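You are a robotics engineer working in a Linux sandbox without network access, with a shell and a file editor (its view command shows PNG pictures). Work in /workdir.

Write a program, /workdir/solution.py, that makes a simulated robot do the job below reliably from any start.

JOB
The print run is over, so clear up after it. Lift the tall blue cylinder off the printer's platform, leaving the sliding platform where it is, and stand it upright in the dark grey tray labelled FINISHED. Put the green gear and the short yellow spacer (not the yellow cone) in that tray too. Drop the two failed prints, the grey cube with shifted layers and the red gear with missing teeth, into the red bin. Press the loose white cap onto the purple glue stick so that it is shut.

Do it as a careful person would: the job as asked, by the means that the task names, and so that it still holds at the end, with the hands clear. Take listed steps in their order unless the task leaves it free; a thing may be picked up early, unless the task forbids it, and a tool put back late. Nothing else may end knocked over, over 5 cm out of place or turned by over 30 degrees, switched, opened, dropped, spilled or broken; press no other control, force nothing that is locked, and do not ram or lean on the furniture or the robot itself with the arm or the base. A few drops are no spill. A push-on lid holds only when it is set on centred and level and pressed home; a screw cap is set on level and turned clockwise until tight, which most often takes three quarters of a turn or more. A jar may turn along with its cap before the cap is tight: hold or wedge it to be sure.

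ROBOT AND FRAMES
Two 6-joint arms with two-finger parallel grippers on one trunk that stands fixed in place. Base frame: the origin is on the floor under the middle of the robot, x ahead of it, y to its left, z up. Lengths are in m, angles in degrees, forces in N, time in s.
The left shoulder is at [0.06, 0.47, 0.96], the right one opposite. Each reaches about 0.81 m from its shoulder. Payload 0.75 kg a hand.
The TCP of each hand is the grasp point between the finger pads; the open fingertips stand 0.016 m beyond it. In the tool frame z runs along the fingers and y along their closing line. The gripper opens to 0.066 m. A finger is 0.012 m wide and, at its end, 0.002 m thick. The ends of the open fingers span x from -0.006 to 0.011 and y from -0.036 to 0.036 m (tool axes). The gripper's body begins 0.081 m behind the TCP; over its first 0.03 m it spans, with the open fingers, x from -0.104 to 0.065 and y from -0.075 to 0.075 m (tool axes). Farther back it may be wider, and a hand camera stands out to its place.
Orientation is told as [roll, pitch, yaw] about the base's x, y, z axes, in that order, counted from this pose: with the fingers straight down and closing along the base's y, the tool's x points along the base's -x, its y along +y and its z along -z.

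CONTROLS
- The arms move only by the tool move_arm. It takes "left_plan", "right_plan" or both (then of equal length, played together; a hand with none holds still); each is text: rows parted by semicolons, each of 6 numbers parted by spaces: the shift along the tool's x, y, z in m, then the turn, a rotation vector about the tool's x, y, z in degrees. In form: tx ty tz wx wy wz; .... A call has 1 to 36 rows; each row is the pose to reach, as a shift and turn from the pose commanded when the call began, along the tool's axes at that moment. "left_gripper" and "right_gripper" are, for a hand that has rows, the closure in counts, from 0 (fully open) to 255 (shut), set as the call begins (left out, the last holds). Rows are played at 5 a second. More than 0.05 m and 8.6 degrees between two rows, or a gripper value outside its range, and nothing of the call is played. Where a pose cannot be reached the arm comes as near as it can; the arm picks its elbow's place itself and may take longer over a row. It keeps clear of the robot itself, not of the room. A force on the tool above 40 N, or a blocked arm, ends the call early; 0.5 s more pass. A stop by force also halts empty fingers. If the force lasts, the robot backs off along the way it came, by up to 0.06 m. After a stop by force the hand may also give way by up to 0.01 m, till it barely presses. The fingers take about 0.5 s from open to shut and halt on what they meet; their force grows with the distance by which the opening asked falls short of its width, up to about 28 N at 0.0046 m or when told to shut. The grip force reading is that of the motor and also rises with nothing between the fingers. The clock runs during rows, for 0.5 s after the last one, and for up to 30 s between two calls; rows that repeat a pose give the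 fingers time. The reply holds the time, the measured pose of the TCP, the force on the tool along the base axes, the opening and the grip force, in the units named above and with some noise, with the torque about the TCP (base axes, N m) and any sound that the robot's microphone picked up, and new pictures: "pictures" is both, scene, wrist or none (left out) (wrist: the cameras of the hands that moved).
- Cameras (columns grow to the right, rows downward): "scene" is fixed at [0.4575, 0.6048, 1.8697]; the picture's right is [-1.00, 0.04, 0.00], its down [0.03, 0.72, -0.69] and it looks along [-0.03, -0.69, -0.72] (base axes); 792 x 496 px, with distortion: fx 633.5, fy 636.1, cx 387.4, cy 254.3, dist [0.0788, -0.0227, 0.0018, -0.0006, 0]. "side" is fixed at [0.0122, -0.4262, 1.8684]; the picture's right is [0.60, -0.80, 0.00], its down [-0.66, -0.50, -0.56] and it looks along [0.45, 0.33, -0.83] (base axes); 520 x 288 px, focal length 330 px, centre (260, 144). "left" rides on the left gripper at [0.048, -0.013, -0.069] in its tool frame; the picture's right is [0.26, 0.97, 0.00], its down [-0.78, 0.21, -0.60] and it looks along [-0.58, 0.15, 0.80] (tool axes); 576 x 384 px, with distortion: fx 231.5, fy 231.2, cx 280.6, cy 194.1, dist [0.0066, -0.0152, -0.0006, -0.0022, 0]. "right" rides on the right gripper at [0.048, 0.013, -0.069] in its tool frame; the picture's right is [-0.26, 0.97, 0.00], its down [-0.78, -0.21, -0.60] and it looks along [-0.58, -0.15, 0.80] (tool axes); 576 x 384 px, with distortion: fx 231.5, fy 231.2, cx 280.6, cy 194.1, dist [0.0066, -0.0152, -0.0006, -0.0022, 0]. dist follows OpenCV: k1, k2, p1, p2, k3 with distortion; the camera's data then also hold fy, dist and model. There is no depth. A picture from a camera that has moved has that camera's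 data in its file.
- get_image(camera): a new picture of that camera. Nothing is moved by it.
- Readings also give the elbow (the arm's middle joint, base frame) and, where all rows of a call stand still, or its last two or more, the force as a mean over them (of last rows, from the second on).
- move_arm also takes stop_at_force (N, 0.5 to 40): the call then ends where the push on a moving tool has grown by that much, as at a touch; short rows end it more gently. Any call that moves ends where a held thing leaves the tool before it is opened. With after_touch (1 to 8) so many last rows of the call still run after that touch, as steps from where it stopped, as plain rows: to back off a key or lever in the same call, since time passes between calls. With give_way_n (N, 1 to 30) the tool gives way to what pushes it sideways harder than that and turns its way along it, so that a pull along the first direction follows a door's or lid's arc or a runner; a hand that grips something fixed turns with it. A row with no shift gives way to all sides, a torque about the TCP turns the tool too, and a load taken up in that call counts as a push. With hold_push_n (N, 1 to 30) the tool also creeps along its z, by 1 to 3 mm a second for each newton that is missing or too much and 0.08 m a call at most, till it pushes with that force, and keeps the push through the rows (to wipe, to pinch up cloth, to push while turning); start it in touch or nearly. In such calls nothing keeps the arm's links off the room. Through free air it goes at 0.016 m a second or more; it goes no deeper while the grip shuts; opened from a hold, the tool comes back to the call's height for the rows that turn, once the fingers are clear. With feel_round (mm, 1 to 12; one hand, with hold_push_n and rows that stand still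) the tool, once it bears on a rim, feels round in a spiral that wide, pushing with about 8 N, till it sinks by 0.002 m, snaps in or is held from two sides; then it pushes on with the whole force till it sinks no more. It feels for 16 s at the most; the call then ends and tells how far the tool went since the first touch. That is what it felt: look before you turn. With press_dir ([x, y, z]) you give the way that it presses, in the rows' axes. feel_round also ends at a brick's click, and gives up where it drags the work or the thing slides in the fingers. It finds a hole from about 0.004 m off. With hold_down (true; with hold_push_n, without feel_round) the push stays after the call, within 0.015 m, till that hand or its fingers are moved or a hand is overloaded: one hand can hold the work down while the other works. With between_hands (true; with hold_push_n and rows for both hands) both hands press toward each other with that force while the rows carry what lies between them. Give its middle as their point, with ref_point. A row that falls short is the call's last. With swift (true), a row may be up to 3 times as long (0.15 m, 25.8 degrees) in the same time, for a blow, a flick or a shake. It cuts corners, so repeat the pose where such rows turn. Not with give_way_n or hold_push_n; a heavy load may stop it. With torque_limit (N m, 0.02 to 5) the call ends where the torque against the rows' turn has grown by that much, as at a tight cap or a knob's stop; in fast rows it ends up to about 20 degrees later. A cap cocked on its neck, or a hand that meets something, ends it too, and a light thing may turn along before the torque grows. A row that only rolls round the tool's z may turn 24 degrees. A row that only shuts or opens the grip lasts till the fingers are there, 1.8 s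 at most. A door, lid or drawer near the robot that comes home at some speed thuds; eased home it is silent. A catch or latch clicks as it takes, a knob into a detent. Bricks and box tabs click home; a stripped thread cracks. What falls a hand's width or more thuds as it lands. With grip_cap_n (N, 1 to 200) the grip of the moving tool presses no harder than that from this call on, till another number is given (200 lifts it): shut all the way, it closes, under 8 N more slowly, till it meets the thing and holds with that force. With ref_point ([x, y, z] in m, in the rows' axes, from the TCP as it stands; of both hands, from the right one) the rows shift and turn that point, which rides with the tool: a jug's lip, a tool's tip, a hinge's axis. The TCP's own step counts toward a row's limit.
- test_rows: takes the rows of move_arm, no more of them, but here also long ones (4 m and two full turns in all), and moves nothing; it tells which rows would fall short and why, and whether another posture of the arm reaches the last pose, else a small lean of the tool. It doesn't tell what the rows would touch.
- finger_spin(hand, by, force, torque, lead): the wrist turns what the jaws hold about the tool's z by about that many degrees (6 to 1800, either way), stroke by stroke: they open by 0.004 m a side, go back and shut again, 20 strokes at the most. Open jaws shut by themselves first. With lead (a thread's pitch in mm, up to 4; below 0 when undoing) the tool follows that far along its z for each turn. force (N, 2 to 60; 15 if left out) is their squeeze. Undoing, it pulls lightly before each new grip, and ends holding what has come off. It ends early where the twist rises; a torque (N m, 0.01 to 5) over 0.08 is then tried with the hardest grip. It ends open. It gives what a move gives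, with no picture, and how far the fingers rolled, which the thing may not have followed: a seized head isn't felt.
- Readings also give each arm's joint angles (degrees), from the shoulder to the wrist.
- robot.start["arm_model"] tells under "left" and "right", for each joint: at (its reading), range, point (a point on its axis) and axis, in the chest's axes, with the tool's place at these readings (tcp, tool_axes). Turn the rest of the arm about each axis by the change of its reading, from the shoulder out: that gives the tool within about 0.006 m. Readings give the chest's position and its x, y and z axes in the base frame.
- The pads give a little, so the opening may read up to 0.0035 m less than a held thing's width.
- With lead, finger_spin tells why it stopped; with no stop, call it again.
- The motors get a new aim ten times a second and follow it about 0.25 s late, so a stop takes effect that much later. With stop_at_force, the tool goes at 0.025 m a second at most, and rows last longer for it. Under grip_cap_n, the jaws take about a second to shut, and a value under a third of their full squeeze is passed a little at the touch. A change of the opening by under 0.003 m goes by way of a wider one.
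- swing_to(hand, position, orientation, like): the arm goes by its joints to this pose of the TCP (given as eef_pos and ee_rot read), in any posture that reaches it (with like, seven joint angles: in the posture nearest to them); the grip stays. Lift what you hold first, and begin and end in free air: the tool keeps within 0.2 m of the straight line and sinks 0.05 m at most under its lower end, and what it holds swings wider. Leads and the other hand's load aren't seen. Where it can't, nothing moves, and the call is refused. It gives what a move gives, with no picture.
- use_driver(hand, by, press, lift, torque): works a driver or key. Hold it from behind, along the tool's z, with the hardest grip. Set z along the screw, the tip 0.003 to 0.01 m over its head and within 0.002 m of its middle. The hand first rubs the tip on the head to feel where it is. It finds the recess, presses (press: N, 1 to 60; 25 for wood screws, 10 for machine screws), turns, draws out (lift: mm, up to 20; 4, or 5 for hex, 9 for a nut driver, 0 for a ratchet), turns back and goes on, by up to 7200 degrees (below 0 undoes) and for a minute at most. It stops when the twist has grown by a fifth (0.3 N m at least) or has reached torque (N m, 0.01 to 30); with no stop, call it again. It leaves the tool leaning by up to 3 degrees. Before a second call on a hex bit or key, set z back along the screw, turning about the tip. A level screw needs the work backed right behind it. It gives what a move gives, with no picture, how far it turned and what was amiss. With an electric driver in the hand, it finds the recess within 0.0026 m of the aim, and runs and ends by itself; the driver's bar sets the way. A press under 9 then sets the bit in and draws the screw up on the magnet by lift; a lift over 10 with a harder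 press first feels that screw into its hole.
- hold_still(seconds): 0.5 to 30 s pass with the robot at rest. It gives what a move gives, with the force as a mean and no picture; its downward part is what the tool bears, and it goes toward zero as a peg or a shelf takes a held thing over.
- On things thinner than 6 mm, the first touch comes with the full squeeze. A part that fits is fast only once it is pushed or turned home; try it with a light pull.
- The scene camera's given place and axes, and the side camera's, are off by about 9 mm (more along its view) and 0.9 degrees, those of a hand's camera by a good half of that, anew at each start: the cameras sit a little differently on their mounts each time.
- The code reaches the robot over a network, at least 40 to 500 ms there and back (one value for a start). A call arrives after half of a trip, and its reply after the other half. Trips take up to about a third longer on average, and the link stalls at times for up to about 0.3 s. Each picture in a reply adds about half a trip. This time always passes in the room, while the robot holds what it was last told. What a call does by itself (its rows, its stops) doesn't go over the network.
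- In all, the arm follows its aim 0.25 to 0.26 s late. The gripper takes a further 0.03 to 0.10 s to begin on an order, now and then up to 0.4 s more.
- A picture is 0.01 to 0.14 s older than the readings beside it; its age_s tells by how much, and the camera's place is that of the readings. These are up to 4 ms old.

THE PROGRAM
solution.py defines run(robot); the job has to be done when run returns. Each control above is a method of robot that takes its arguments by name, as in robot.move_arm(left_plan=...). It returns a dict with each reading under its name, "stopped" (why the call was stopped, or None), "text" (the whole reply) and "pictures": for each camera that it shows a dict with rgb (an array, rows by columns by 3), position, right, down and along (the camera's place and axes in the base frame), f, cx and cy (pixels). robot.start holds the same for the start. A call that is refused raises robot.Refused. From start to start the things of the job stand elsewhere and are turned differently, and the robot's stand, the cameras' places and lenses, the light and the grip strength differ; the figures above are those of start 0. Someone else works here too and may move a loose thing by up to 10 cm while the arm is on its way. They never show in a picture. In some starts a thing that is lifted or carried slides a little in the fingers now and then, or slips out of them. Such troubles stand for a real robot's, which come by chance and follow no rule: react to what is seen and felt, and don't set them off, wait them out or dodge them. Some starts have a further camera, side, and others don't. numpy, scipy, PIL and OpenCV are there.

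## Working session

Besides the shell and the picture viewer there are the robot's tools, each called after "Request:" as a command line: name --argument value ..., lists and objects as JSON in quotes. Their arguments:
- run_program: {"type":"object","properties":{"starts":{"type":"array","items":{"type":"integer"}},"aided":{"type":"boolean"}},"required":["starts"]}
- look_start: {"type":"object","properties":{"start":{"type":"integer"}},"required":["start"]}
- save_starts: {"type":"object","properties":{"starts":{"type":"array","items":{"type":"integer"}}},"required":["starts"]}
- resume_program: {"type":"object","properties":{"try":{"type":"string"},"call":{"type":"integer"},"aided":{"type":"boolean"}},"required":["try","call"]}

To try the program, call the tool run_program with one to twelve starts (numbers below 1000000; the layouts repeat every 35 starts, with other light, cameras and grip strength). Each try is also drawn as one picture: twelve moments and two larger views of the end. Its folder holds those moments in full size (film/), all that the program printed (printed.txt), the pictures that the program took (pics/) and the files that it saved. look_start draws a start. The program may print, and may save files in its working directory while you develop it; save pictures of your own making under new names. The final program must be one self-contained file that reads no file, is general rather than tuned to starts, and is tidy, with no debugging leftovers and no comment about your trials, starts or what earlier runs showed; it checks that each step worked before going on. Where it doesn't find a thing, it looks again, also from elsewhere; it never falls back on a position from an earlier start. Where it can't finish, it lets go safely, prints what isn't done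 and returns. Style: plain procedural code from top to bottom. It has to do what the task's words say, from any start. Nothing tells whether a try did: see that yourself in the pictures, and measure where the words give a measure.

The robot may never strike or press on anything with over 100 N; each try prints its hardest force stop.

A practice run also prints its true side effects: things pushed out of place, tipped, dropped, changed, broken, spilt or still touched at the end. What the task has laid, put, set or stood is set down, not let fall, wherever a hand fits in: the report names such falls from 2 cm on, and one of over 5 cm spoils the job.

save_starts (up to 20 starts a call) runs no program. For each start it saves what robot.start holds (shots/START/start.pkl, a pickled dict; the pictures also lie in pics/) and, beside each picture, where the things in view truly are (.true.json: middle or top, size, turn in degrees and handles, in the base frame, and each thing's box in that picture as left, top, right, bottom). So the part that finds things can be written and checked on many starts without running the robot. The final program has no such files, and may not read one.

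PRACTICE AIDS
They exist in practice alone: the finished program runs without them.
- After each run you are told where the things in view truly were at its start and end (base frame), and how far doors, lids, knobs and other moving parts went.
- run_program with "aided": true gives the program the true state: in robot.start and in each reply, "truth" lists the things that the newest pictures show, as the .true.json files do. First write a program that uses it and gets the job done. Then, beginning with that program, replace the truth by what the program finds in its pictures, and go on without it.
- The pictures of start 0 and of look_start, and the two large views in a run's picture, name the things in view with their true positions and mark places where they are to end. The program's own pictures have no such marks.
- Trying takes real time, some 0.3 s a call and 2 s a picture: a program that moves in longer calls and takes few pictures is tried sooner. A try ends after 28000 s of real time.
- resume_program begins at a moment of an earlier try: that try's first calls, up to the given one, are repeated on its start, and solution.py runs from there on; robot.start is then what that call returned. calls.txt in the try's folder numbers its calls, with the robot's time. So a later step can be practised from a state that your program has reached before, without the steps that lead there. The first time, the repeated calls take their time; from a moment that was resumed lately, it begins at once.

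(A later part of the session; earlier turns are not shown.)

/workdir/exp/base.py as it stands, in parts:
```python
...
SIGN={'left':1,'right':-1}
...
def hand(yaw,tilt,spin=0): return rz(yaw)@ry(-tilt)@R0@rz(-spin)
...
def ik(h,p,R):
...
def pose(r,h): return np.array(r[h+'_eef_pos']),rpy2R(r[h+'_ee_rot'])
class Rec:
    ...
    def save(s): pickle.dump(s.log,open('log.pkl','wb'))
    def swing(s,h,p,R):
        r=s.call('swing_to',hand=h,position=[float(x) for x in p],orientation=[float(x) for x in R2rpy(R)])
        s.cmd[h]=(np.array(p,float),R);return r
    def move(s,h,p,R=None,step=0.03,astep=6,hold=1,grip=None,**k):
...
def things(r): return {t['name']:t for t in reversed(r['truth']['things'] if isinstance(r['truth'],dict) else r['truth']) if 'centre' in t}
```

View /workdir/view/b.png

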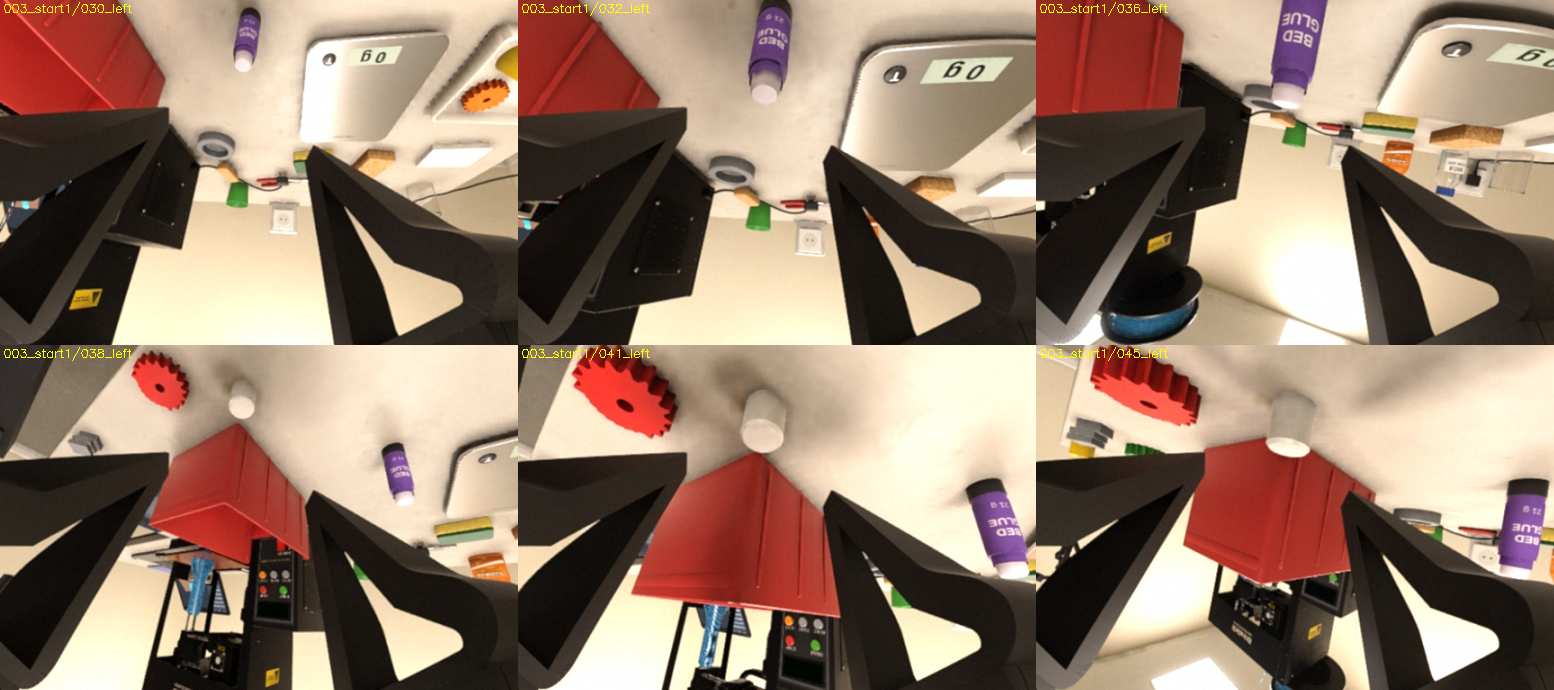

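```bash
cd /workdir; cat > tools/crop.py <<'E'
import cv2,numpy as np
def crop(rgb,x0,y0,w,h,s,gamma=1.0,grid=10):
    im=rgb[y0:y0+h,x0:x0+w]
    im=(255*(im/255.)**gamma).astype(np.uint8)
    im=cv2.resize(im,None,fx=s,fy=s,interpolation=cv2.INTER_CUBIC)[:,:,::-1].copy()
    if grid:
      for x in range((x0//grid+1)*grid,x0+w,grid):
        X=int((x-x0+.5)*s);cv2.line(im,(X,0),(X,6),(0,255,255))
        if x%(2*grid)==0: cv2.putText(im,str(x),(X-10,16),0,.35,(0,255,255))
      for y in range((y0//grid+1)*grid,y0+h,grid):
        Y=int((y-y0+.5)*s);cv2.line(im,(0,Y),(6,Y),(0,255,255))
        if y%(2*grid)==0: cv2.putText(im,str(y),(8,Y+3),0,.35,(0,255,255))
    return im
def tile(ims,cols,out):
    h=max(i.shape[0] for i in ims); w=max(i.shape[1] for i in ims);rows=(len(ims)+cols-1)//cols
    M=np.zeros((rows*h,cols*w,3),np.uint8)
    for k,i in enumerate(ims): M[k//cols*h:k//cols*h+i.shape[0],k%cols*w:k%cols*w+i.shape[1]]=i
    cv2.imwrite(out,M)
E
python3 - <<'E'
import sys;sys.path.insert(0,'tools')
from crop import *;import pickle
L=pickle.load(open('runs/003_start1/log.pkl','rb'))
g=lambda i,c:L[i][2]['pictures'][c]['rgb']
tile([crop(g(4,'right'),150,100,280,150,2.7,.55),crop(g(23,'right'),150,100,280,150,2.7,.55),crop(g(24,'right'),150,100,280,150,2.7,.55),crop(g(30,'left'),130,100,280,150,2.7,.55),
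 crop(g(34,'left'),220,0,140,125,3.2),crop(g(30,'left'),220,0,140,125,3.2)],2,'view/a.png')
E
```

```text
(no output)
```

View /workdir/view/a.png

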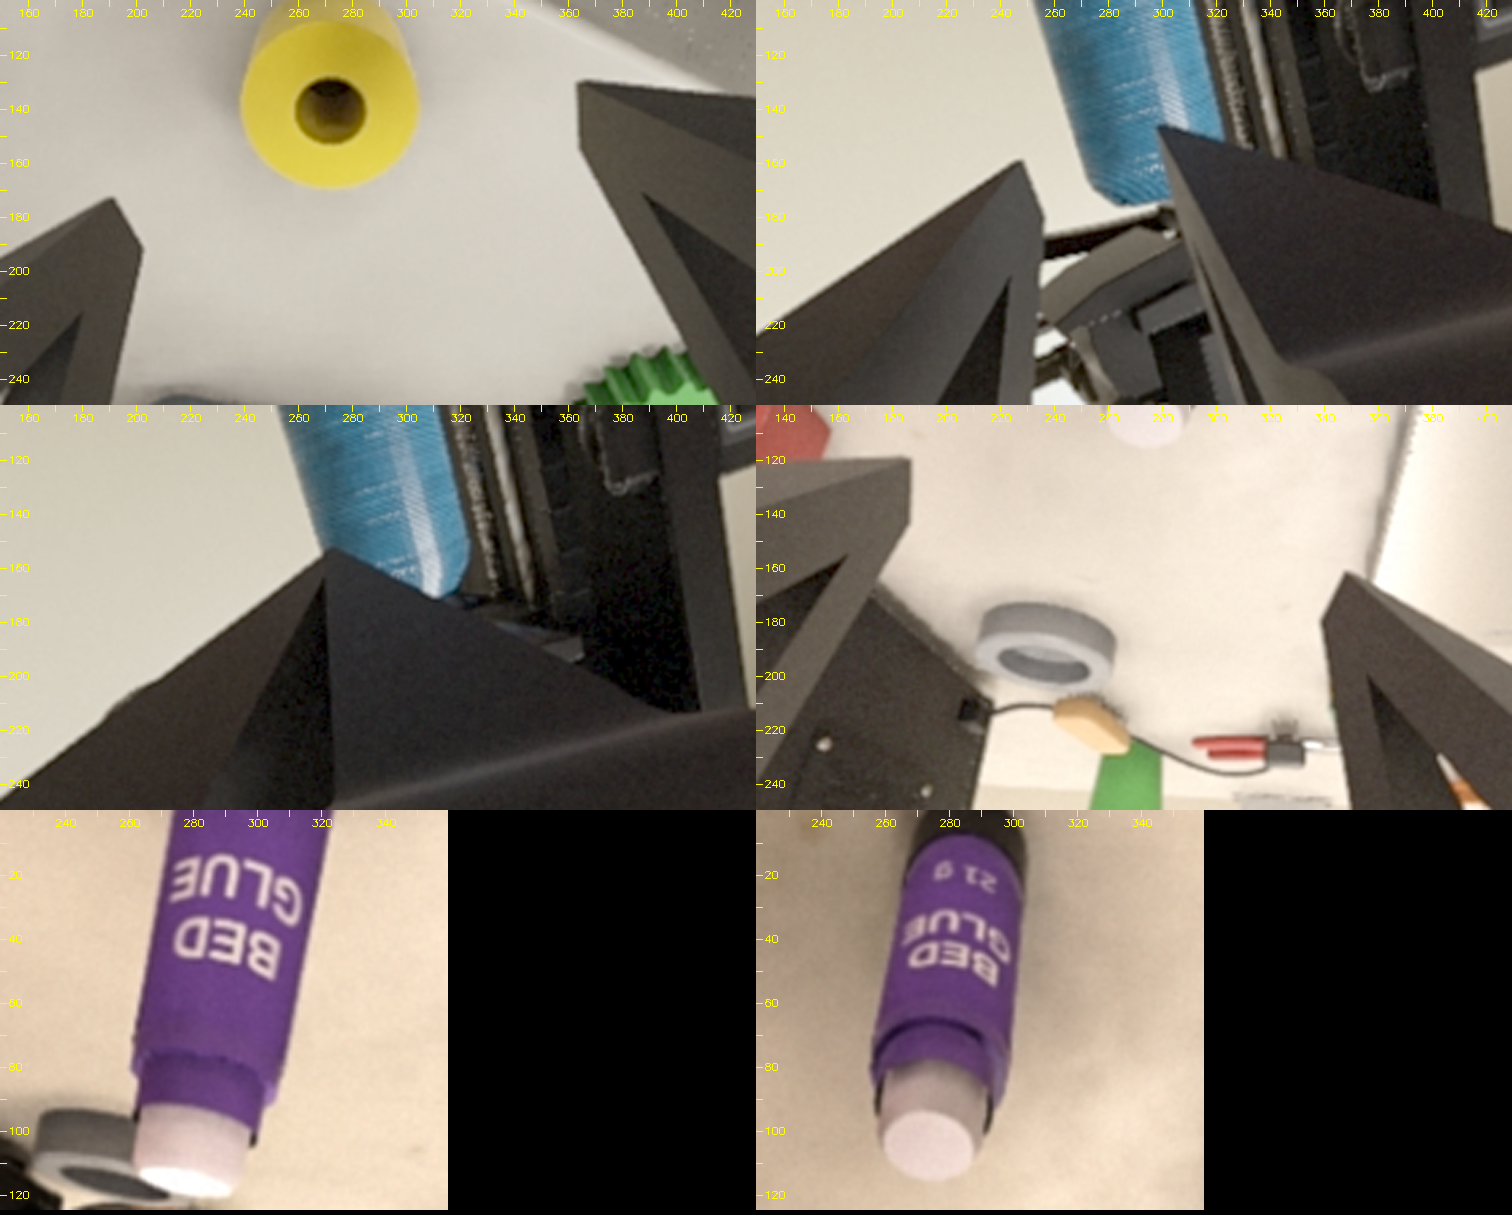

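```bash
cd /workdir; cat > tools/dev.py <<'E'
import sys,pickle,json,numpy as np,cv2
sys.path[:0]=['/workdir/tools','/workdir/exp']
from crop import *
def shot(n):
    s=pickle.load(open(f'/workdir/shots/{n}/start.pkl','rb'))
    return s,truth(json.load(open(f'/workdir/shots/{n}/pics/000_scene.true.json'))['things'])
NAMES={'cylinder':'cylinder','finished tray':'tray','cube with shifted layers':'cube','reject bin':'bin','gear with missing teeth':'red gear','gear':'green gear','spacer':'spacer','glue stick':'stick','glue stick cap':'cap'}
def truth(ts):
    T={}
    for t in ts:
        if t['name']=='finished tray' and 'top' in t and 'tray' not in T: T['tray']=np.r_[t['top'][:2],.94,t['yaw']-90]
        if t['name'] in NAMES and 'centre' in t and NAMES[t['name']] not in T:
            T[NAMES[t['name']]]=np.r_[t['centre'][:2],t['foot_top_z'][0],t['yaw']-(90 if 'bin' in t['name'] else 0)]
    if 'cap' not in T and 'bin' in T: T['cap']=np.r_[T['bin'][:2]+[-.14,.1],.94,0]
    return T
def proj(c,P):
    Q=(np.asarray(P)-c['position'])@np.array([c['right'],c['down'],c['along']]).T
    x,y=Q[...,0]/Q[...,2],Q[...,1]/Q[...,2];k1,k2,p1,p2,k3=c.get('dist',np.zeros(5));r=x*x+y*y;g=1+r*(k1+r*(k2+r*k3))
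    return np.stack([c['cx']+c['f']*(x*g+2*p1*x*y+p2*(r+2*x*x)),c['cy']+c.get('fy',c['f'])*(y*g+p1*(r+2*y*y)+2*p2*x*y)],-1)
E
python3 - <<'E'
import sys;sys.path.insert(0,'tools')
from dev import *
ims=[]
for n in range(0,40,2):
    s,T=shot(n)
    for nm in ('cap','cube','red gear','stick'):
        for c in ('scene','side'):
            cam=s['pictures'][c];u=proj(cam,T[nm][:3]+[0,0,.04 if nm=='stick' else .014]);w=int(cam['f']*.15/np.linalg.norm(T[nm][:3]-cam['position']))
            im=cv2.getRectSubPix(cam['rgb'],(w,w),tuple(map(float,u)))
            ims.append(cv2.resize(im,(96,96),interpolation=cv2.INTER_CUBIC)[:,:,::-1])
tile(ims,16,'view/a.png')
E
```

```text
(no output)
```

View /workdir/view/a.png

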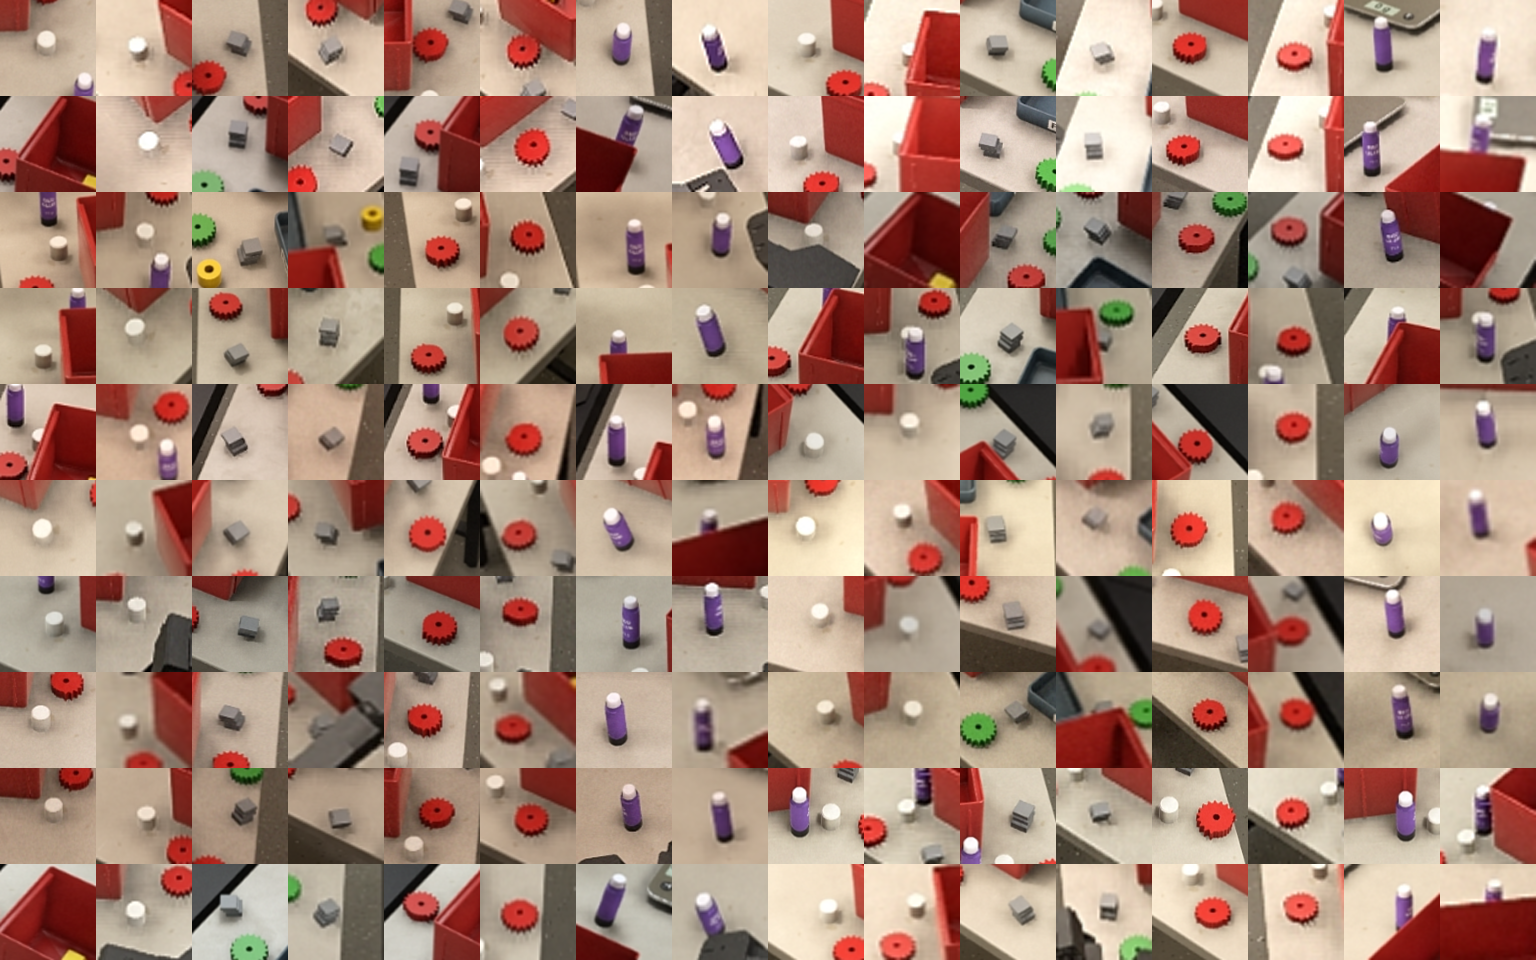

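```bash
cd /workdir; cat > exp/e2.py <<'E'
def run(robot):
    b=Rec(robot)
    T=things(robot.start)
    B=np.array(T['reject bin']['centre'])
    if 'glue stick cap' not in T: T['glue stick cap']={'centre':[B[0]-.14,B[1]+.1,.954],'foot_top_z':[.94,.968]}
    def rad(h,c): return np.degrees(np.arctan2(c[1]-.47*SIGN[h],c[0]-.06))
    def views(h,name,tilt,ds,dyaw=0):
        c=np.array(T[name]['centre'],float);c[2]=T[name]['foot_top_z'][1]
        while ik(h,c-ds[0]*hand(rad(h,c)+dyaw,tilt)[:,2]+[0,0,.02],hand(rad(h,c)+dyaw,tilt)) is None or ik(h,c+[0,0,.02],hand(rad(h,c)+dyaw,tilt)) is None: tilt+=5
        R=hand(rad(h,c)+dyaw,tilt)
        top=c-ds[0]*R[:,2];top[2]=max(top[2],1.13)
        b.move(h,top,R)
        for d in ds:
            b.move(h,c-d*R[:,2]+[0,0,.012],R,pictures='wrist')
        b.move(h,top,R)
    try:
        h='right'
        b.swing(h,[0.3,-0.45,1.2],hand(0,0))
        b.move(h,[B[0]-.25,B[1]-.3,1.22],hand(20,-10),pictures='wrist')
        b.move(h,[B[0]-.2,B[1]-.2,1.22],hand(60,0),pictures='wrist')
        for g in (100,180,255,0): b.move(h,*b.cmd[h],grip=g,hold=3,pictures='wrist')
        views(h,'spacer',10,(.12,.03))
        views(h,'gear',20,(.12,.03))
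        views(h,'cube with shifted layers',25,(.12,.06))
        c=np.array(T['cylinder']['centre']);c[2]=1.15
        R=hand(rad(h,c),35);b.move(h,c-0.22*R[:,2]*[1,1,0]+[0,0,.03],R,pictures='wrist')
        R=hand(rad(h,c),70);b.move(h,c-0.12*R[:,2],R,pictures='wrist')
        b.move(h,c-0.05*R[:,2],R,pictures='wrist')
        b.move(h,c-0.2*R[:,2],R)
        b.move(h,[0.25,-0.5,1.2],hand(0,0))
        h='left'
        b.swing(h,[0.3,0.45,1.2],hand(0,0))
        b.move(h,[B[0]-.2,B[1]+.3,1.22],hand(-40,0),pictures='wrist')
        for g in (100,180,255,0): b.move(h,*b.cmd[h],grip=g,hold=3,pictures='wrist')
        views(h,'glue stick',30,(.12,.06,.03))
        views(h,'glue stick cap',30,(.14,.08,.04))
        views(h,'gear with missing teeth',20,(.16,.1))
    finally:
        b.save()
E
cat exp/base.py exp/e2.py > solution.py
```

```text
(no output)
```

Request:
run_program --starts '[2,5,6]' --aided true

```text
start 2: the program ran to its end; ended at 76 s after 44 calls; force stops 1, the hardest at 40 N; side effects: none; picture: runs/004_start2/film.png
truly, at the start (base frame, m): cylinder middle [0.719, -0.282, 1.113], turned 90.0 degrees; finished tray top [0.56, -0.3, 0.944], turned 90.0 degrees; cube with shifted layers middle [0.407, -0.204, 0.952], turned -147.0 degrees; reject bin middle [0.58, -0.04, 1.002], turned 90.0 degrees; gear with missing teeth middle [0.399, -0.036, 0.948], turned -124.0 degrees; gear middle [0.408, -0.305, 0.948], turned 93.0 degrees; spacer middle [0.4, -0.39, 0.952], turned -13.0 degrees; glue stick middle [0.545, 0.247, 0.982], turned 82.0 degrees; finished tray middle [0.56, -0.3, 0.957], turned 90.0 degrees; cone middle [0.683, 0.535, 0.971], turned 136.0 degrees
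truly, at the end (base frame, m): cylinder middle [0.719, -0.282, 1.113], turned 90.0 degrees; finished tray top [0.56, -0.3, 0.944], turned 90.0 degrees; cube with shifted layers middle [0.407, -0.204, 0.952], turned -147.0 degrees; reject bin middle [0.58, -0.04, 1.002], turned 90.0 degrees; gear with missing teeth middle [0.399, -0.036, 0.948], turned -124.0 degrees; gear middle [0.408, -0.305, 0.948], turned 93.0 degrees; spacer middle [0.4, -0.39, 0.952], turned -13.0 degrees; glue stick middle [0.545, 0.247, 0.982], turned 82.0 degrees; glue stick cap middle [0.44, 0.06, 0.954], turned 90.0 degrees; gear with missing teeth middle [0.62, -0.049, 0.952], turned -96.0 degrees; printer print key middle [0.76, -0.05, 1.112], slid to -0.0 (shut 0.0, open 0.003); printer home key middle [0.76, -0.045, 1.078], slid to -0.0 (shut 0.0, open 0.003); printer park key middle [0.76, -0.076, 1.078], slid to -0.0 (shut 0.0, open 0.003); printer stop key middle [0.76, -0.102, 1.112], slid to -0.0 (shut 0.0, open 0.003); printer power switch middle [0.758, -0.059, 1.009], turned to 12.0 degrees (shut -12.0, open 12.0); printer heat key middle [0.76, -0.107, 1.078], slid to -0.0 (shut 0.0, open 0.003)
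truly, parts that move: print platform slides from 0 (shut) to 160 (open) mm: 0 at the start, 0 to 0 on the way, 0 at the end; printer stop key slides from 0 (shut) to 3 (open) mm: -0 at the start, -0 to -0 on the way, -0 at the end; printer heat key slides from 0 (shut) to 3 (open) mm: -0 at the start, -0 to -0 on the way, -0 at the end; upright cable chain slides from -2 (shut) to 168 (open) mm: 0.2 at the start, 0.2 to 0.2 on the way, 0.2 at the end; printer park key slides from 0 (shut) to 3 (open) mm: -0 at the start, -0 to -0 on the way, -0 at the end; printer power switch turns from -12 (shut) to 12 (open) degrees: 12 at the start, 12 to 12 on the way, 12 at the end; print head slides from -5 (shut) to 125 (open) mm: -0 at the start, -0 to -0 on the way, -0 at the end; filament feed lever turns from 0 (shut) to 60 (open) degrees: -0 at the start, -0 to -0 on the way, -0 at the end

start 5: the program ran to its end; ended at 94 s after 44 calls; force stops 0; side effects: none; picture: runs/004_start5/film.png
truly, at the start (base frame, m): cylinder middle [0.719, -0.182, 1.113], turned 90.0 degrees; finished tray top [0.56, -0.2, 0.944], turned 90.0 degrees; cube with shifted layers middle [0.426, -0.104, 0.952], turned -159.0 degrees; reject bin middle [0.58, 0.06, 1.002], turned 90.0 degrees; gear with missing teeth middle [0.411, 0.072, 0.948], turned -42.0 degrees; gear middle [0.447, -0.168, 0.948], turned -6.0 degrees; spacer middle [0.389, -0.359, 0.952], turned -3.0 degrees; glue stick middle [0.611, 0.29, 0.982], turned 128.0 degrees; glue stick cap middle [0.44, 0.16, 0.954], turned 90.0 degrees; bench scale tare button middle [0.664, 0.39, 0.959], slid to -0.0 (shut 0.0, open 0.002); finished tray middle [0.56, -0.2, 0.957], turned 90.0 degrees
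truly, at the end (base frame, m): cylinder middle [0.719, -0.182, 1.113], turned 90.0 degrees; finished tray top [0.56, -0.2, 0.944], turned 90.0 degrees; cube with shifted layers middle [0.426, -0.104, 0.952], turned -159.0 degrees; reject bin middle [0.58, 0.06, 1.002], turned 90.0 degrees; gear with missing teeth middle [0.411, 0.072, 0.948], turned -42.0 degrees; gear middle [0.447, -0.168, 0.948], turned -6.0 degrees; spacer middle [0.389, -0.359, 0.952], turned -3.0 degrees; glue stick middle [0.611, 0.29, 0.982], turned 128.0 degrees; glue stick cap middle [0.44, 0.16, 0.954], turned 90.0 degrees; cube with shifted layers middle [0.546, 0.084, 0.956], turned -179.0 degrees; gear with missing teeth middle [0.62, 0.051, 0.952], turned -96.0 degrees; printer print key middle [0.76, 0.05, 1.112], slid to -0.0 (shut 0.0, open 0.003); printer home key middle [0.76, 0.055, 1.078], slid to -0.0 (shut 0.0, open 0.003); printer park key middle [0.76, 0.024, 1.078], slid to -0.0 (shut 0.0, open 0.003); finished tray middle [0.56, -0.2, 0.957], turned 90.0 degrees; printer power switch middle [0.758, 0.041, 1.009], turned to 12.0 degrees (shut -12.0, open 12.0)
truly, parts that move: bench scale tare button slides from 0 (shut) to 2 (open) mm: -0 at the start, -0 to -0 on the way, -0 at the end; print platform slides from 0 (shut) to 160 (open) mm: 0 at the start, 0 to 0 on the way, 0 at the end; printer heat key slides from 0 (shut) to 3 (open) mm: -0 at the start, -0 to -0 on the way, -0 at the end; printer stop key slides from 0 (shut) to 3 (open) mm: -0 at the start, -0 to -0 on the way, -0 at the end; print head slides from -5 (shut) to 125 (open) mm: -0 at the start, -0 to -0 on the way, -0 at the end; filament feed lever turns from 0 (shut) to 60 (open) degrees: -0 at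 the start, -0 to -0 on the way, -0 at the end; printer gantry slides from 0 (shut) to 168 (open) mm: 0.5 at the start, 0.5 to 0.5 on the way, 0.5 at the end; upright cable chain slides from -2 (shut) to 168 (open) mm: 0.2 at the start, 0.2 to 0.2 on the way, 0.2 at the end

start 6: the program ran to its end; ended at 76 s after 44 calls; force stops 0; side effects: none; picture: runs/004_start6/film.png
truly, at the start (base frame, m): cylinder middle [0.669, -0.232, 1.113], turned 90.0 degrees; finished tray top [0.51, -0.25, 0.944], turned 90.0 degrees; cube with shifted layers middle [0.352, -0.152, 0.952], turned 106.0 degrees; reject bin middle [0.53, 0.01, 1.002], turned 90.0 degrees; gear with missing teeth middle [0.339, 0.031, 0.948], turned -128.0 degrees; gear middle [0.352, -0.257, 0.948], turned -84.0 degrees; spacer middle [0.33, -0.342, 0.952], turned 77.0 degrees; glue stick middle [0.598, 0.241, 0.982], turned -38.0 degrees; finished tray middle [0.51, -0.25, 0.957], turned 90.0 degrees; bench scale tare button middle [0.614, 0.34, 0.959], slid to -0.0 (shut 0.0, open 0.002); cone middle [0.633, 0.585, 0.971], turned 136.0 degrees; glue stick cap middle [0.39, 0.11, 0.954], turned 90.0 degrees; star knob middle [0.633, 0.685, 0.958], turned 116.0 degrees
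truly, at the end (base frame, m): cylinder middle [0.669, -0.232, 1.113], turned 90.0 degrees; finished tray top [0.51, -0.25, 0.944], turned 90.0 degrees; cube with shifted layers middle [0.352, -0.152, 0.952], turned 106.0 degrees; reject bin middle [0.53, 0.01, 1.002], turned 90.0 degrees; gear with missing teeth middle [0.339, 0.031, 0.948], turned -128.0 degrees; gear middle [0.352, -0.257, 0.948], turned -84.0 degrees; spacer middle [0.33, -0.342, 0.952], turned 77.0 degrees; glue stick middle [0.598, 0.241, 0.982], turned -38.0 degrees; glue stick cap middle [0.39, 0.11, 0.954], turned 90.0 degrees; gear with missing teeth middle [0.57, 0.001, 0.952], turned -96.0 degrees; printer print key middle [0.71, 0.0, 1.112], slid to -0.0 (shut 0.0, open 0.003); printer home key middle [0.71, 0.005, 1.078], slid to -0.0 (shut 0.0, open 0.003); finished tray middle [0.51, -0.25, 0.957], turned 90.0 degrees; printer park key middle [0.71, -0.026, 1.078], slid to -0.0 (shut 0.0, open 0.003); printer power switch middle [0.708, -0.009, 1.009], turned to 12.0 degrees (shut -12.0, open 12.0); printer stop key middle [0.71, -0.052, 1.112], slid to -0.0 (shut 0.0, open 0.003)
truly, parts that move: bench scale tare button slides from 0 (shut) to 2 (open) mm: -0 at the start, -0 to -0 on the way, -0 at the end; print platform slides from 0 (shut) to 160 (open) mm: 0 at the start, 0 to 0 on the way, 0 at the end; printer stop key slides from 0 (shut) to 3 (open) mm: -0 at the start, -0 to -0 on the way, -0 at the end; printer heat key slides from 0 (shut) to 3 (open) mm: -0 at the start, -0 to -0 on the way, -0 at the end; printer park key slides from 0 (shut) to 3 (open) mm: -0 at the start, -0 to -0 on the way, -0 at the end; print head slides from -5 (shut) to 125 (open) mm: -0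 at the start, -0 to -0 on the way, -0 at the end; filament feed lever turns from 0 (shut) to 60 (open) degrees: -0 at the start, -0 to -0 on the way, -0 at the end; upright cable chain slides from -2 (shut) to 168 (open) mm: 0.2 at the start, 0.2 to 0.2 on the way, 0.2 at the end
```

```bash
cd /workdir; python3 - <<'E'
import pickle
L=pickle.load(open('runs/004_start2/log.pkl','rb'))
for i,(n,k,r) in enumerate(L):
    if r['stopped']: 
        print(i,n,k,r['text'],L[i-1][2]['text'][:700])
    print(i,list(r['pictures']) or '',end=';')
E
```

```text
0 ['scene', 'right', 'left', 'side'];1 ;2 ['right'];3 ['right'];4 ['right'];5 ['right'];6 ['right'];7 ['right'];8 ;9 ['right'];10 ['right'];11 ;12 ;13 ['right'];14 ['right'];15 ;16 ;17 ['right'];18 ['right'];19 ;20 ['right'];21 ['right'];22 ['right'];23 ;24 ;25 ;26 ['left'];27 move_arm {'pictures': 'wrist', 'left_plan': '0.00000 0.00000 0.00000 0.00000 0.00000 0.00000; 0.00000 0.00000 0.00000 0.00000 0.00000 0.00000; 0.00000 0.00000 0.00000 0.00000 0.00000 0.00000; 0.00000 0.00000 0.00000 0.00000 0.00000 0.00000', 'left_gripper': 100} clock: 48.6
left_eef_pos: [0.3801, 0.2743, 1.2121]
left_ee_rot: [0.2, -1.2, -35.9]
left_wrist_force: [10.4, -6.2, 14.2]
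left_mean force: [-11.28, 8.05, -22.09]
left_wrist_torque: [0.2, 0.29, 0.0]
left_finger_gap: 0.04
left_grasp_force: 0.0
left_joint angles: [31.4, 13.1, 0.0, 41.7, -0.1, 124.1, -4.6]
left_elbow: [0.1669, 0.4042, 1.2391]
right_eef_pos: [0.2271, -0.5269, 1.1821]
right_ee_rot: [1.3, -2.2, -6.7]
right_wrist_force: [1.0, 1.9, 2.8]
right_mean force: [3.4, -0.45, -1.71]
right_wrist_torque: [0.0, 0.31, -0.03]
right_finger_gap: 0.066
right_grasp_force: 0.0
right_joint angles: [-20.9, -30.2, 0.0, 94.0, 2.0, 114.3, -13.4]
right_elbow: [-0.0331, -0.4351, 1.249]
left joints allow a turn about the tool's z of: [170.0, -180.0]
chest position: [-0.0, 0.0, 0.96]
chest axes: [[1.0, 0.0, 0.0], [0.0, 1.0, 0.0], [0.0, 0.0, 1.0]]
stops so far: 1, the hardest at 40 N
stopped in row 1 (left hand): the force on the tool passed its limit at 40 N (the readings are from after the stop); the commanded pose is now the measured one clock: 47.4
left_eef_pos: [0.3791, 0.2753, 1.213]
left_ee_rot: [0.1, -1.2, -35.7]
left_wrist_force: [-14.7, 9.4, -27.1]
left_wrist_torque: [-1.71, -2.73, -0.02]
left_finger_gap: 0.066
left_grasp_force: 0.0
left_joint angles: [31.4, 12.9, 0.0, 41.8, 0.0, 124.2, -4.4]
left_elbow: [0.167, 0.405, 1.2391]
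left hand out of reach, approached as far as the arm can: row 7 (row 7: joint 5 at its end (1 is at the shoulder); short by 0.021 m and 4.0 degrees)
right_eef_pos: [0.2271, -0.527, 1.1819]
right_ee_rot: [1.3, -2.2, -6.7]
right_wrist_force: [4.6, -0.5, -2.8]
right_wrist_torque: [-0.03, -0.15, 0.01]
right_finger_gap: 0.066
right_grasp_force: 0.1
right_joint angles: [-20.9, -30.1, 0.0, 94.0, 2.0, 1
27 ['left'];28 ['left'];29 ['left'];30 ['left'];31 ;32 ['left'];33 ['left'];34 ['left'];35 ;36 ;37 ['left'];38 ['left'];39 ['left'];40 ;41 ;42 ['left'];43 ['left'];44 ;
```

```bash
cd /workdir; cat > tools/cstat.py <<'E'
from dev import *
def white(cam):
    g=np.stack(np.meshgrid(np.arange(.3,.7,.01),np.arange(-.4,.6,.01),[.94]),-1).reshape(-1,3)
    u=proj(cam,g);h,w=cam['rgb'].shape[:2];ok=(u[:,0]>0)&(u[:,0]<w-1)&(u[:,1]>0)&(u[:,1]<h-1)&((g-cam['position'])@cam['along']>.02)
    px=cam['rgb'][u[ok,1].astype(int),u[ok,0].astype(int)].astype(float)
    px=px[(px.min(1)>.6*px.max(1))&(px.min(1)>70)]
    px=px[px.sum(1)>=np.percentile(px.sum(1),30)]
    return np.median(px,0)
S={}
for n in range(40):
    s,T=shot(n)
    for c in ('scene','side'):
        cam=s['pictures'][c];W=white(cam);S.setdefault('white',[]).append(W)
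        seen=set()
        for t in json.load(open(f'shots/{n}/pics/000_{c}.true.json'))['things']:
            if 'box' in t and t['name'] in NAMES and t['name'] not in seen:
                seen.add(t['name']);nm=NAMES[t['name']]
                if np.linalg.norm(np.array(t['centre'][:2])-T[nm][:2])>.01: continue
                x0,y0,x1,y1=t['box'];dx,dy=(x1-x0)*.3,(y1-y0)*.3
                p=cam['rgb'][max(0,int(y0+dy)):int(y1-dy)+1,max(0,int(x0+dx)):int(x1-dx)+1].reshape(-1,3)
                if len(p): S.setdefault(nm,[]).append(np.median(p,0)/W)
print(np.percentile(S.pop('white'),[0,10,50,90,100],axis=0))
for k,v in S.items():
    v=np.array(v,np.float32);hsv=cv2.cvtColor(v[None],cv2.COLOR_RGB2HSV)[0];hsv[:,0]=(hsv[:,0]+30)%360-30
    print(k,len(v),*[np.round(np.percentile(hsv[:,i],[3,15,50,85,97]),2) for i in range(3)])
E
PYTHONPATH=tools python3 tools/cstat.py; python3 - <<'E'
import pickle
for d in (2,5,6):
  L=pickle.load(open(f'/workdir/runs/004_start{d}/log.pkl','rb'))
  for i,(n,k,r) in enumerate(L):
    for l in r['text'].split('\n'):
        if 'reach' in l: print(d,i,l)
E
```

```text
2 2 right hand out of reach, approached as far as the arm can: row 3 (row 3: joint 5 at its end (1 is at the shoulder); short by 0.01 m and 2.0 degrees)
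2 26 left hand out of reach, approached as far as the arm can: row 7 (row 7: joint 5 at its end (1 is at the shoulder); short by 0.021 m and 4.0 degrees)
5 2 right hand out of reach, approached as far as the arm can: row 6 (row 6: joint 5 at its end (1 is at the shoulder); short by 0.026 m and 3.0 degrees)
5 3 right hand out of reach, approached as far as the arm can: row 7 (row 7: joint 5 at its end (1 is at the shoulder); short by 0.01 m and 3.0 degrees)
6 2 right hand out of reach, approached as far as the arm can: row 5 (row 5: joint 5 at its end (1 is at the shoulder); short by 0.018 m and 3.0 degrees)Traceback (most recent call last):
  File "/workdir/tools/cstat.py", line 1, in <module>
    from dev import *
  File "/workdir/tools/dev.py", line 1, in <module>
    import sys,pickle,json,numpy as np,cv2
ModuleNotFoundError: No module named 'cv2'
```

```bash
cd /workdir; echo $PYTHONPATH; python3 tools/cstat.py
```

```text
[[171.  153.  131. ]
 [177.  165.  145. ]
 [200.  182.5 163. ]
 [230.1 212.2 189.2]
 [254.  245.  228. ]]
cylinder 80 [204.03 204.84 206.1  207.35 208.5 ] [0.61 0.67 0.7  0.73 0.75] [0.4  0.46 0.77 0.84 0.92]
cube 80 [211.88 218.39 222.59 226.13 254.14] [0.05 0.08 0.11 0.13 0.14] [0.46 0.55 0.82 0.88 0.97]
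bin 80 [-0.83  0.07  1.94  2.95  3.69] [0.62 0.69 0.74 0.83 0.87] [0.45 0.48 0.64 0.74 0.81]
red gear 80 [-1.69 -0.45  0.75  1.48  1.75] [0.55 0.58 0.73 0.78 0.8 ] [0.9  0.99 1.04 1.08 1.1 ]
green gear 80 [115.6  117.21 119.07 124.47 127.98] [0.3  0.37 0.52 0.55 0.56] [0.83 0.86 0.92 1.   1.03]
spacer 79 [49.   49.96 51.93 54.29 55.84] [0.44 0.55 0.8  0.89 0.93] [0.73 0.82 0.98 1.14 1.2 ]
stick 79 [258.25 261.98 263.62 270.5  291.16] [0.14 0.47 0.53 0.56 0.59] [0.47 0.56 0.68 0.85 0.93]
tray 74 [208.18 210.45 211.67 213.24 214.68] [0.18 0.24 0.29 0.34 0.36] [0.47 0.57 0.63 0.7  0.75]
cap 41 [  7.31 206.27 215.18 232.44 291.76] [0.02 0.05 0.11 0.16 0.21] [0.71 0.82 1.34 1.43 1.48]
```

```bash
cd /workdir; python3 - <<'E'
import sys;sys.path.insert(0,'tools')
from dev import *
L={d:pickle.load(open(f'runs/004_start{d}/log.pkl','rb')) for d in (2,5,6)}
g=lambda d,i:list(L[d][i][2]['pictures'].values())[0]['rgb']
ims=[crop(g(d,i),180,y,200,200,1.9,.8,20) for d,i,y in [(2,14,30),(6,43,0),(2,18,20),(5,18,20),(6,18,20),(2,39,10),(5,39,10),(6,39,10),(2,20,0),(6,20,0),(5,34,0),(6,34,0)]]
tile(ims,4,'view/a.png')
E
```

```text
(no output)
```

View /workdir/view/a.png

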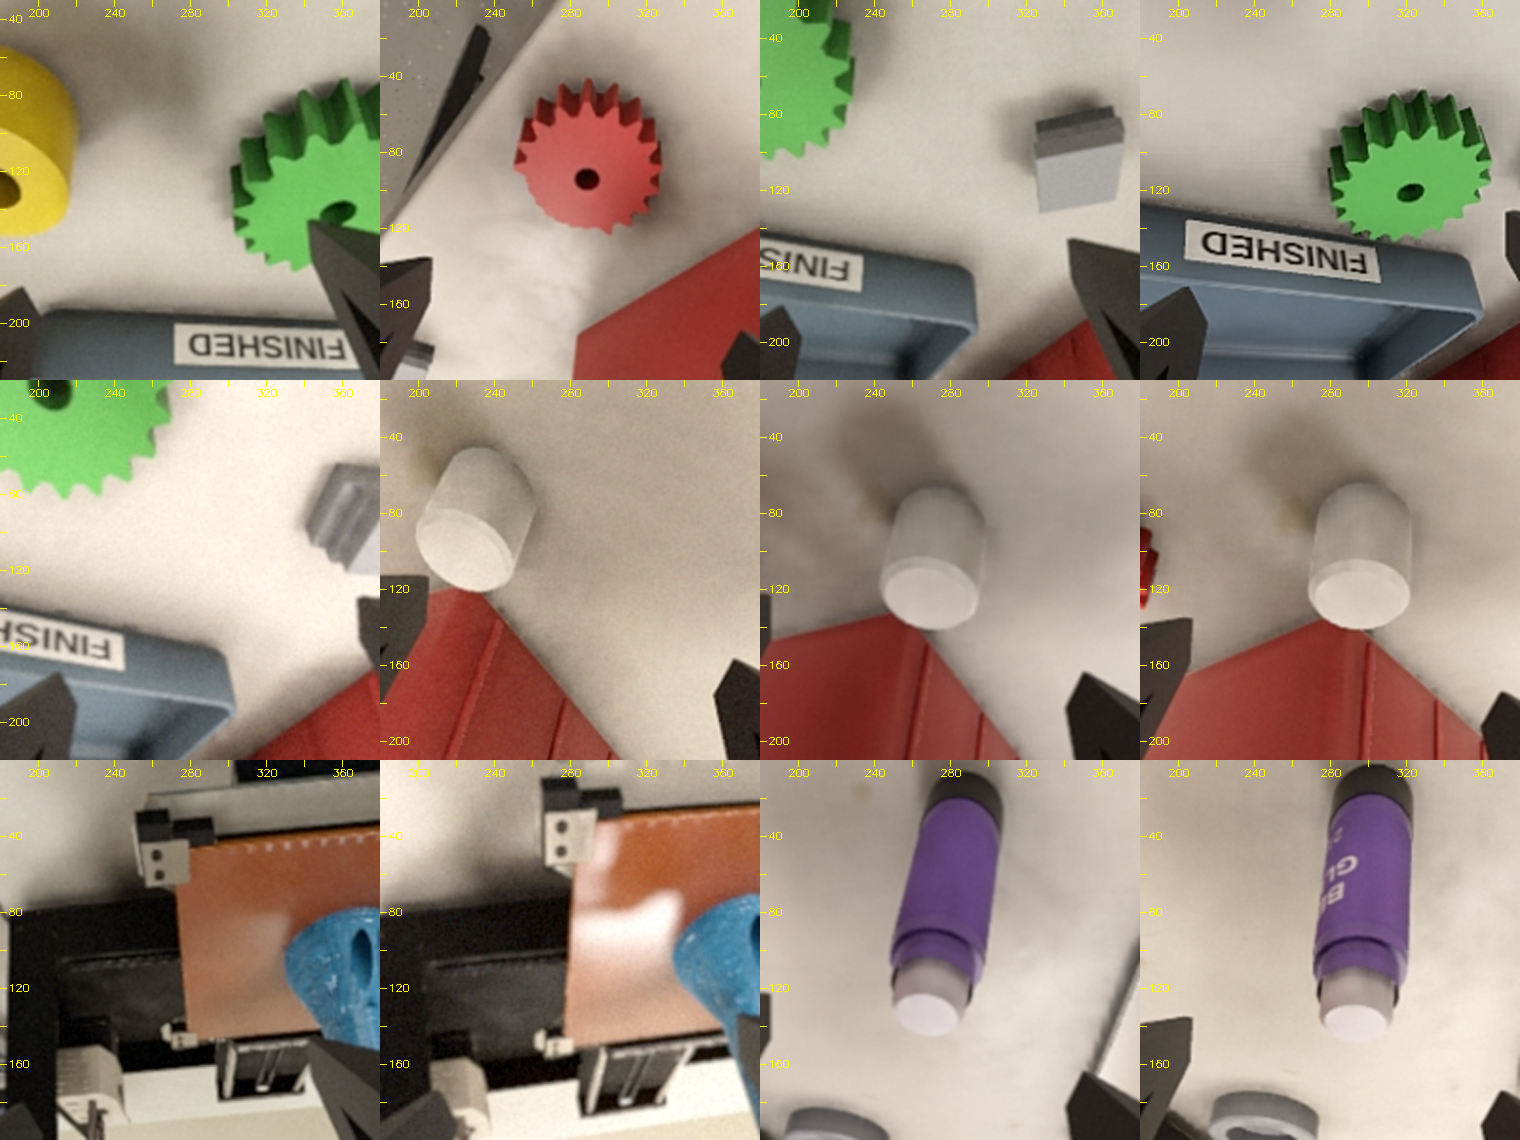

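```bash
cd /workdir; cat > tools/fing.py <<'E'
# fit the finger model and per-camera mount errors from many pictures
from dev import *
from base import *
from scipy.optimize import least_squares
from scipy.ndimage import map_coordinates
import scipy.sparse as sp
obs=[]  # (camera id, cam in tool frame, gap, grey)
def add(key,r,h):
    c=dict(r['pictures'][h]);s=SIGN[h]
    p,R=pose(r,h);A=np.array([c['right'],c['down'],c['along']])@R
    c.update(position=(c['position']-p)@R,right=A[0],down=A[1],along=A[2])
    obs.append((key+h,c,r[h+'_finger_gap'],cv2.GaussianBlur(c['rgb'].astype(np.float32).mean(2),(0,0),.7)))
for n in range(40):
    s,T=shot(n)
    for h in SIGN: add(str(n),s,h)
for h in SIGN:
    cs=[o[1] for o in obs if o[0].endswith(h)]
    print(h,[ (np.mean([c[k] for c in cs],0).round(4),np.std([c[k] for c in cs],0).round(4)) for k in ('position','right','along')], np.ptp([c['f'] for c in cs]))
for d in (2,5,6):
    L=pickle.load(open(f'runs/004_start{d}/log.pkl','rb'))
    for i in (3,4,5,9,10,26,27,28,32,33,34,38):
        for h in L[i][2]['pictures']: add(str(d),L[i][2],h)
keys=sorted({o[0] for o in obs})
m0=np.array([.006,0,.016,-.006,0,.016, .012,.012,-.02,.0])
def segs(m,gap):
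    out=[]
    for s in (1,-1):
        A=np.array([m[0],s*(gap/2+m[1]),m[2]]);B=np.array([m[3],s*(gap/2+m[4]),m[5]])
        out+=[(A+[m[6],s*m[7],-.03],A),(A,B),(B,B+[m[8],s*m[9],-.03])]
    return out
def moved(c,e):
    c=dict(c);Q=Rot.from_rotvec(e[3:],degrees=True).as_matrix();c['position']=c['position']+e[:3]
    for k in ('right','down','along'): c[k]=Q@c[k]
    return c
def pts(m,e,c,gap):
    P=np.concatenate([a+np.linspace(.15,.85,8)[:,None]*(b-a) for a,b in segs(m,gap)]);D=np.repeat([b-a for a,b in segs(m,gap)],8,0)
    c=moved(c,e);u=proj(c,P);t=proj(c,P+1e-3*D)-u;t/=np.linalg.norm(t,axis=1)[:,None]
    n=t[:,::-1]*[1,-1]*np.repeat([1,-1],24)[:,None]
    return u,n
if __name__=='__main__':
    ims=[]
    for k in (0,2,4,6,1,3,5,7,81):
        o=obs[k];im=o[1]['rgb'][:,:,::-1].copy();u,n=pts(m0,np.zeros(6),o[1],o[2])
        for a,b in zip(u,n): cv2.line(im,tuple(a.round().astype(int)),tuple((a+4*b).round().astype(int)),(0,0,255))
        ims.append(im[60:320,80:480])
    tile(ims,3,'view/a.png')
E
python3 tools/fing.py
```

```text
left [(array([ 0.0479, -0.0127, -0.0698]), array([0.0004, 0.0004, 0.0003])), (array([2.559e-01, 9.667e-01, 3.000e-04]), array([0.001 , 0.0003, 0.001 ])), (array([-0.577 ,  0.1525,  0.8024]), array([0.0008, 0.001 , 0.0005]))] 0.0
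right [(array([ 0.0477,  0.0126, -0.0684]), array([0.0005, 0.0004, 0.0002])), (array([-2.562e-01,  9.666e-01,  1.000e-04]), array([0.0011, 0.0003, 0.001 ])), (array([-0.5769, -0.153 ,  0.8023]), array([0.0009, 0.0011, 0.0006]))] 0.0
```

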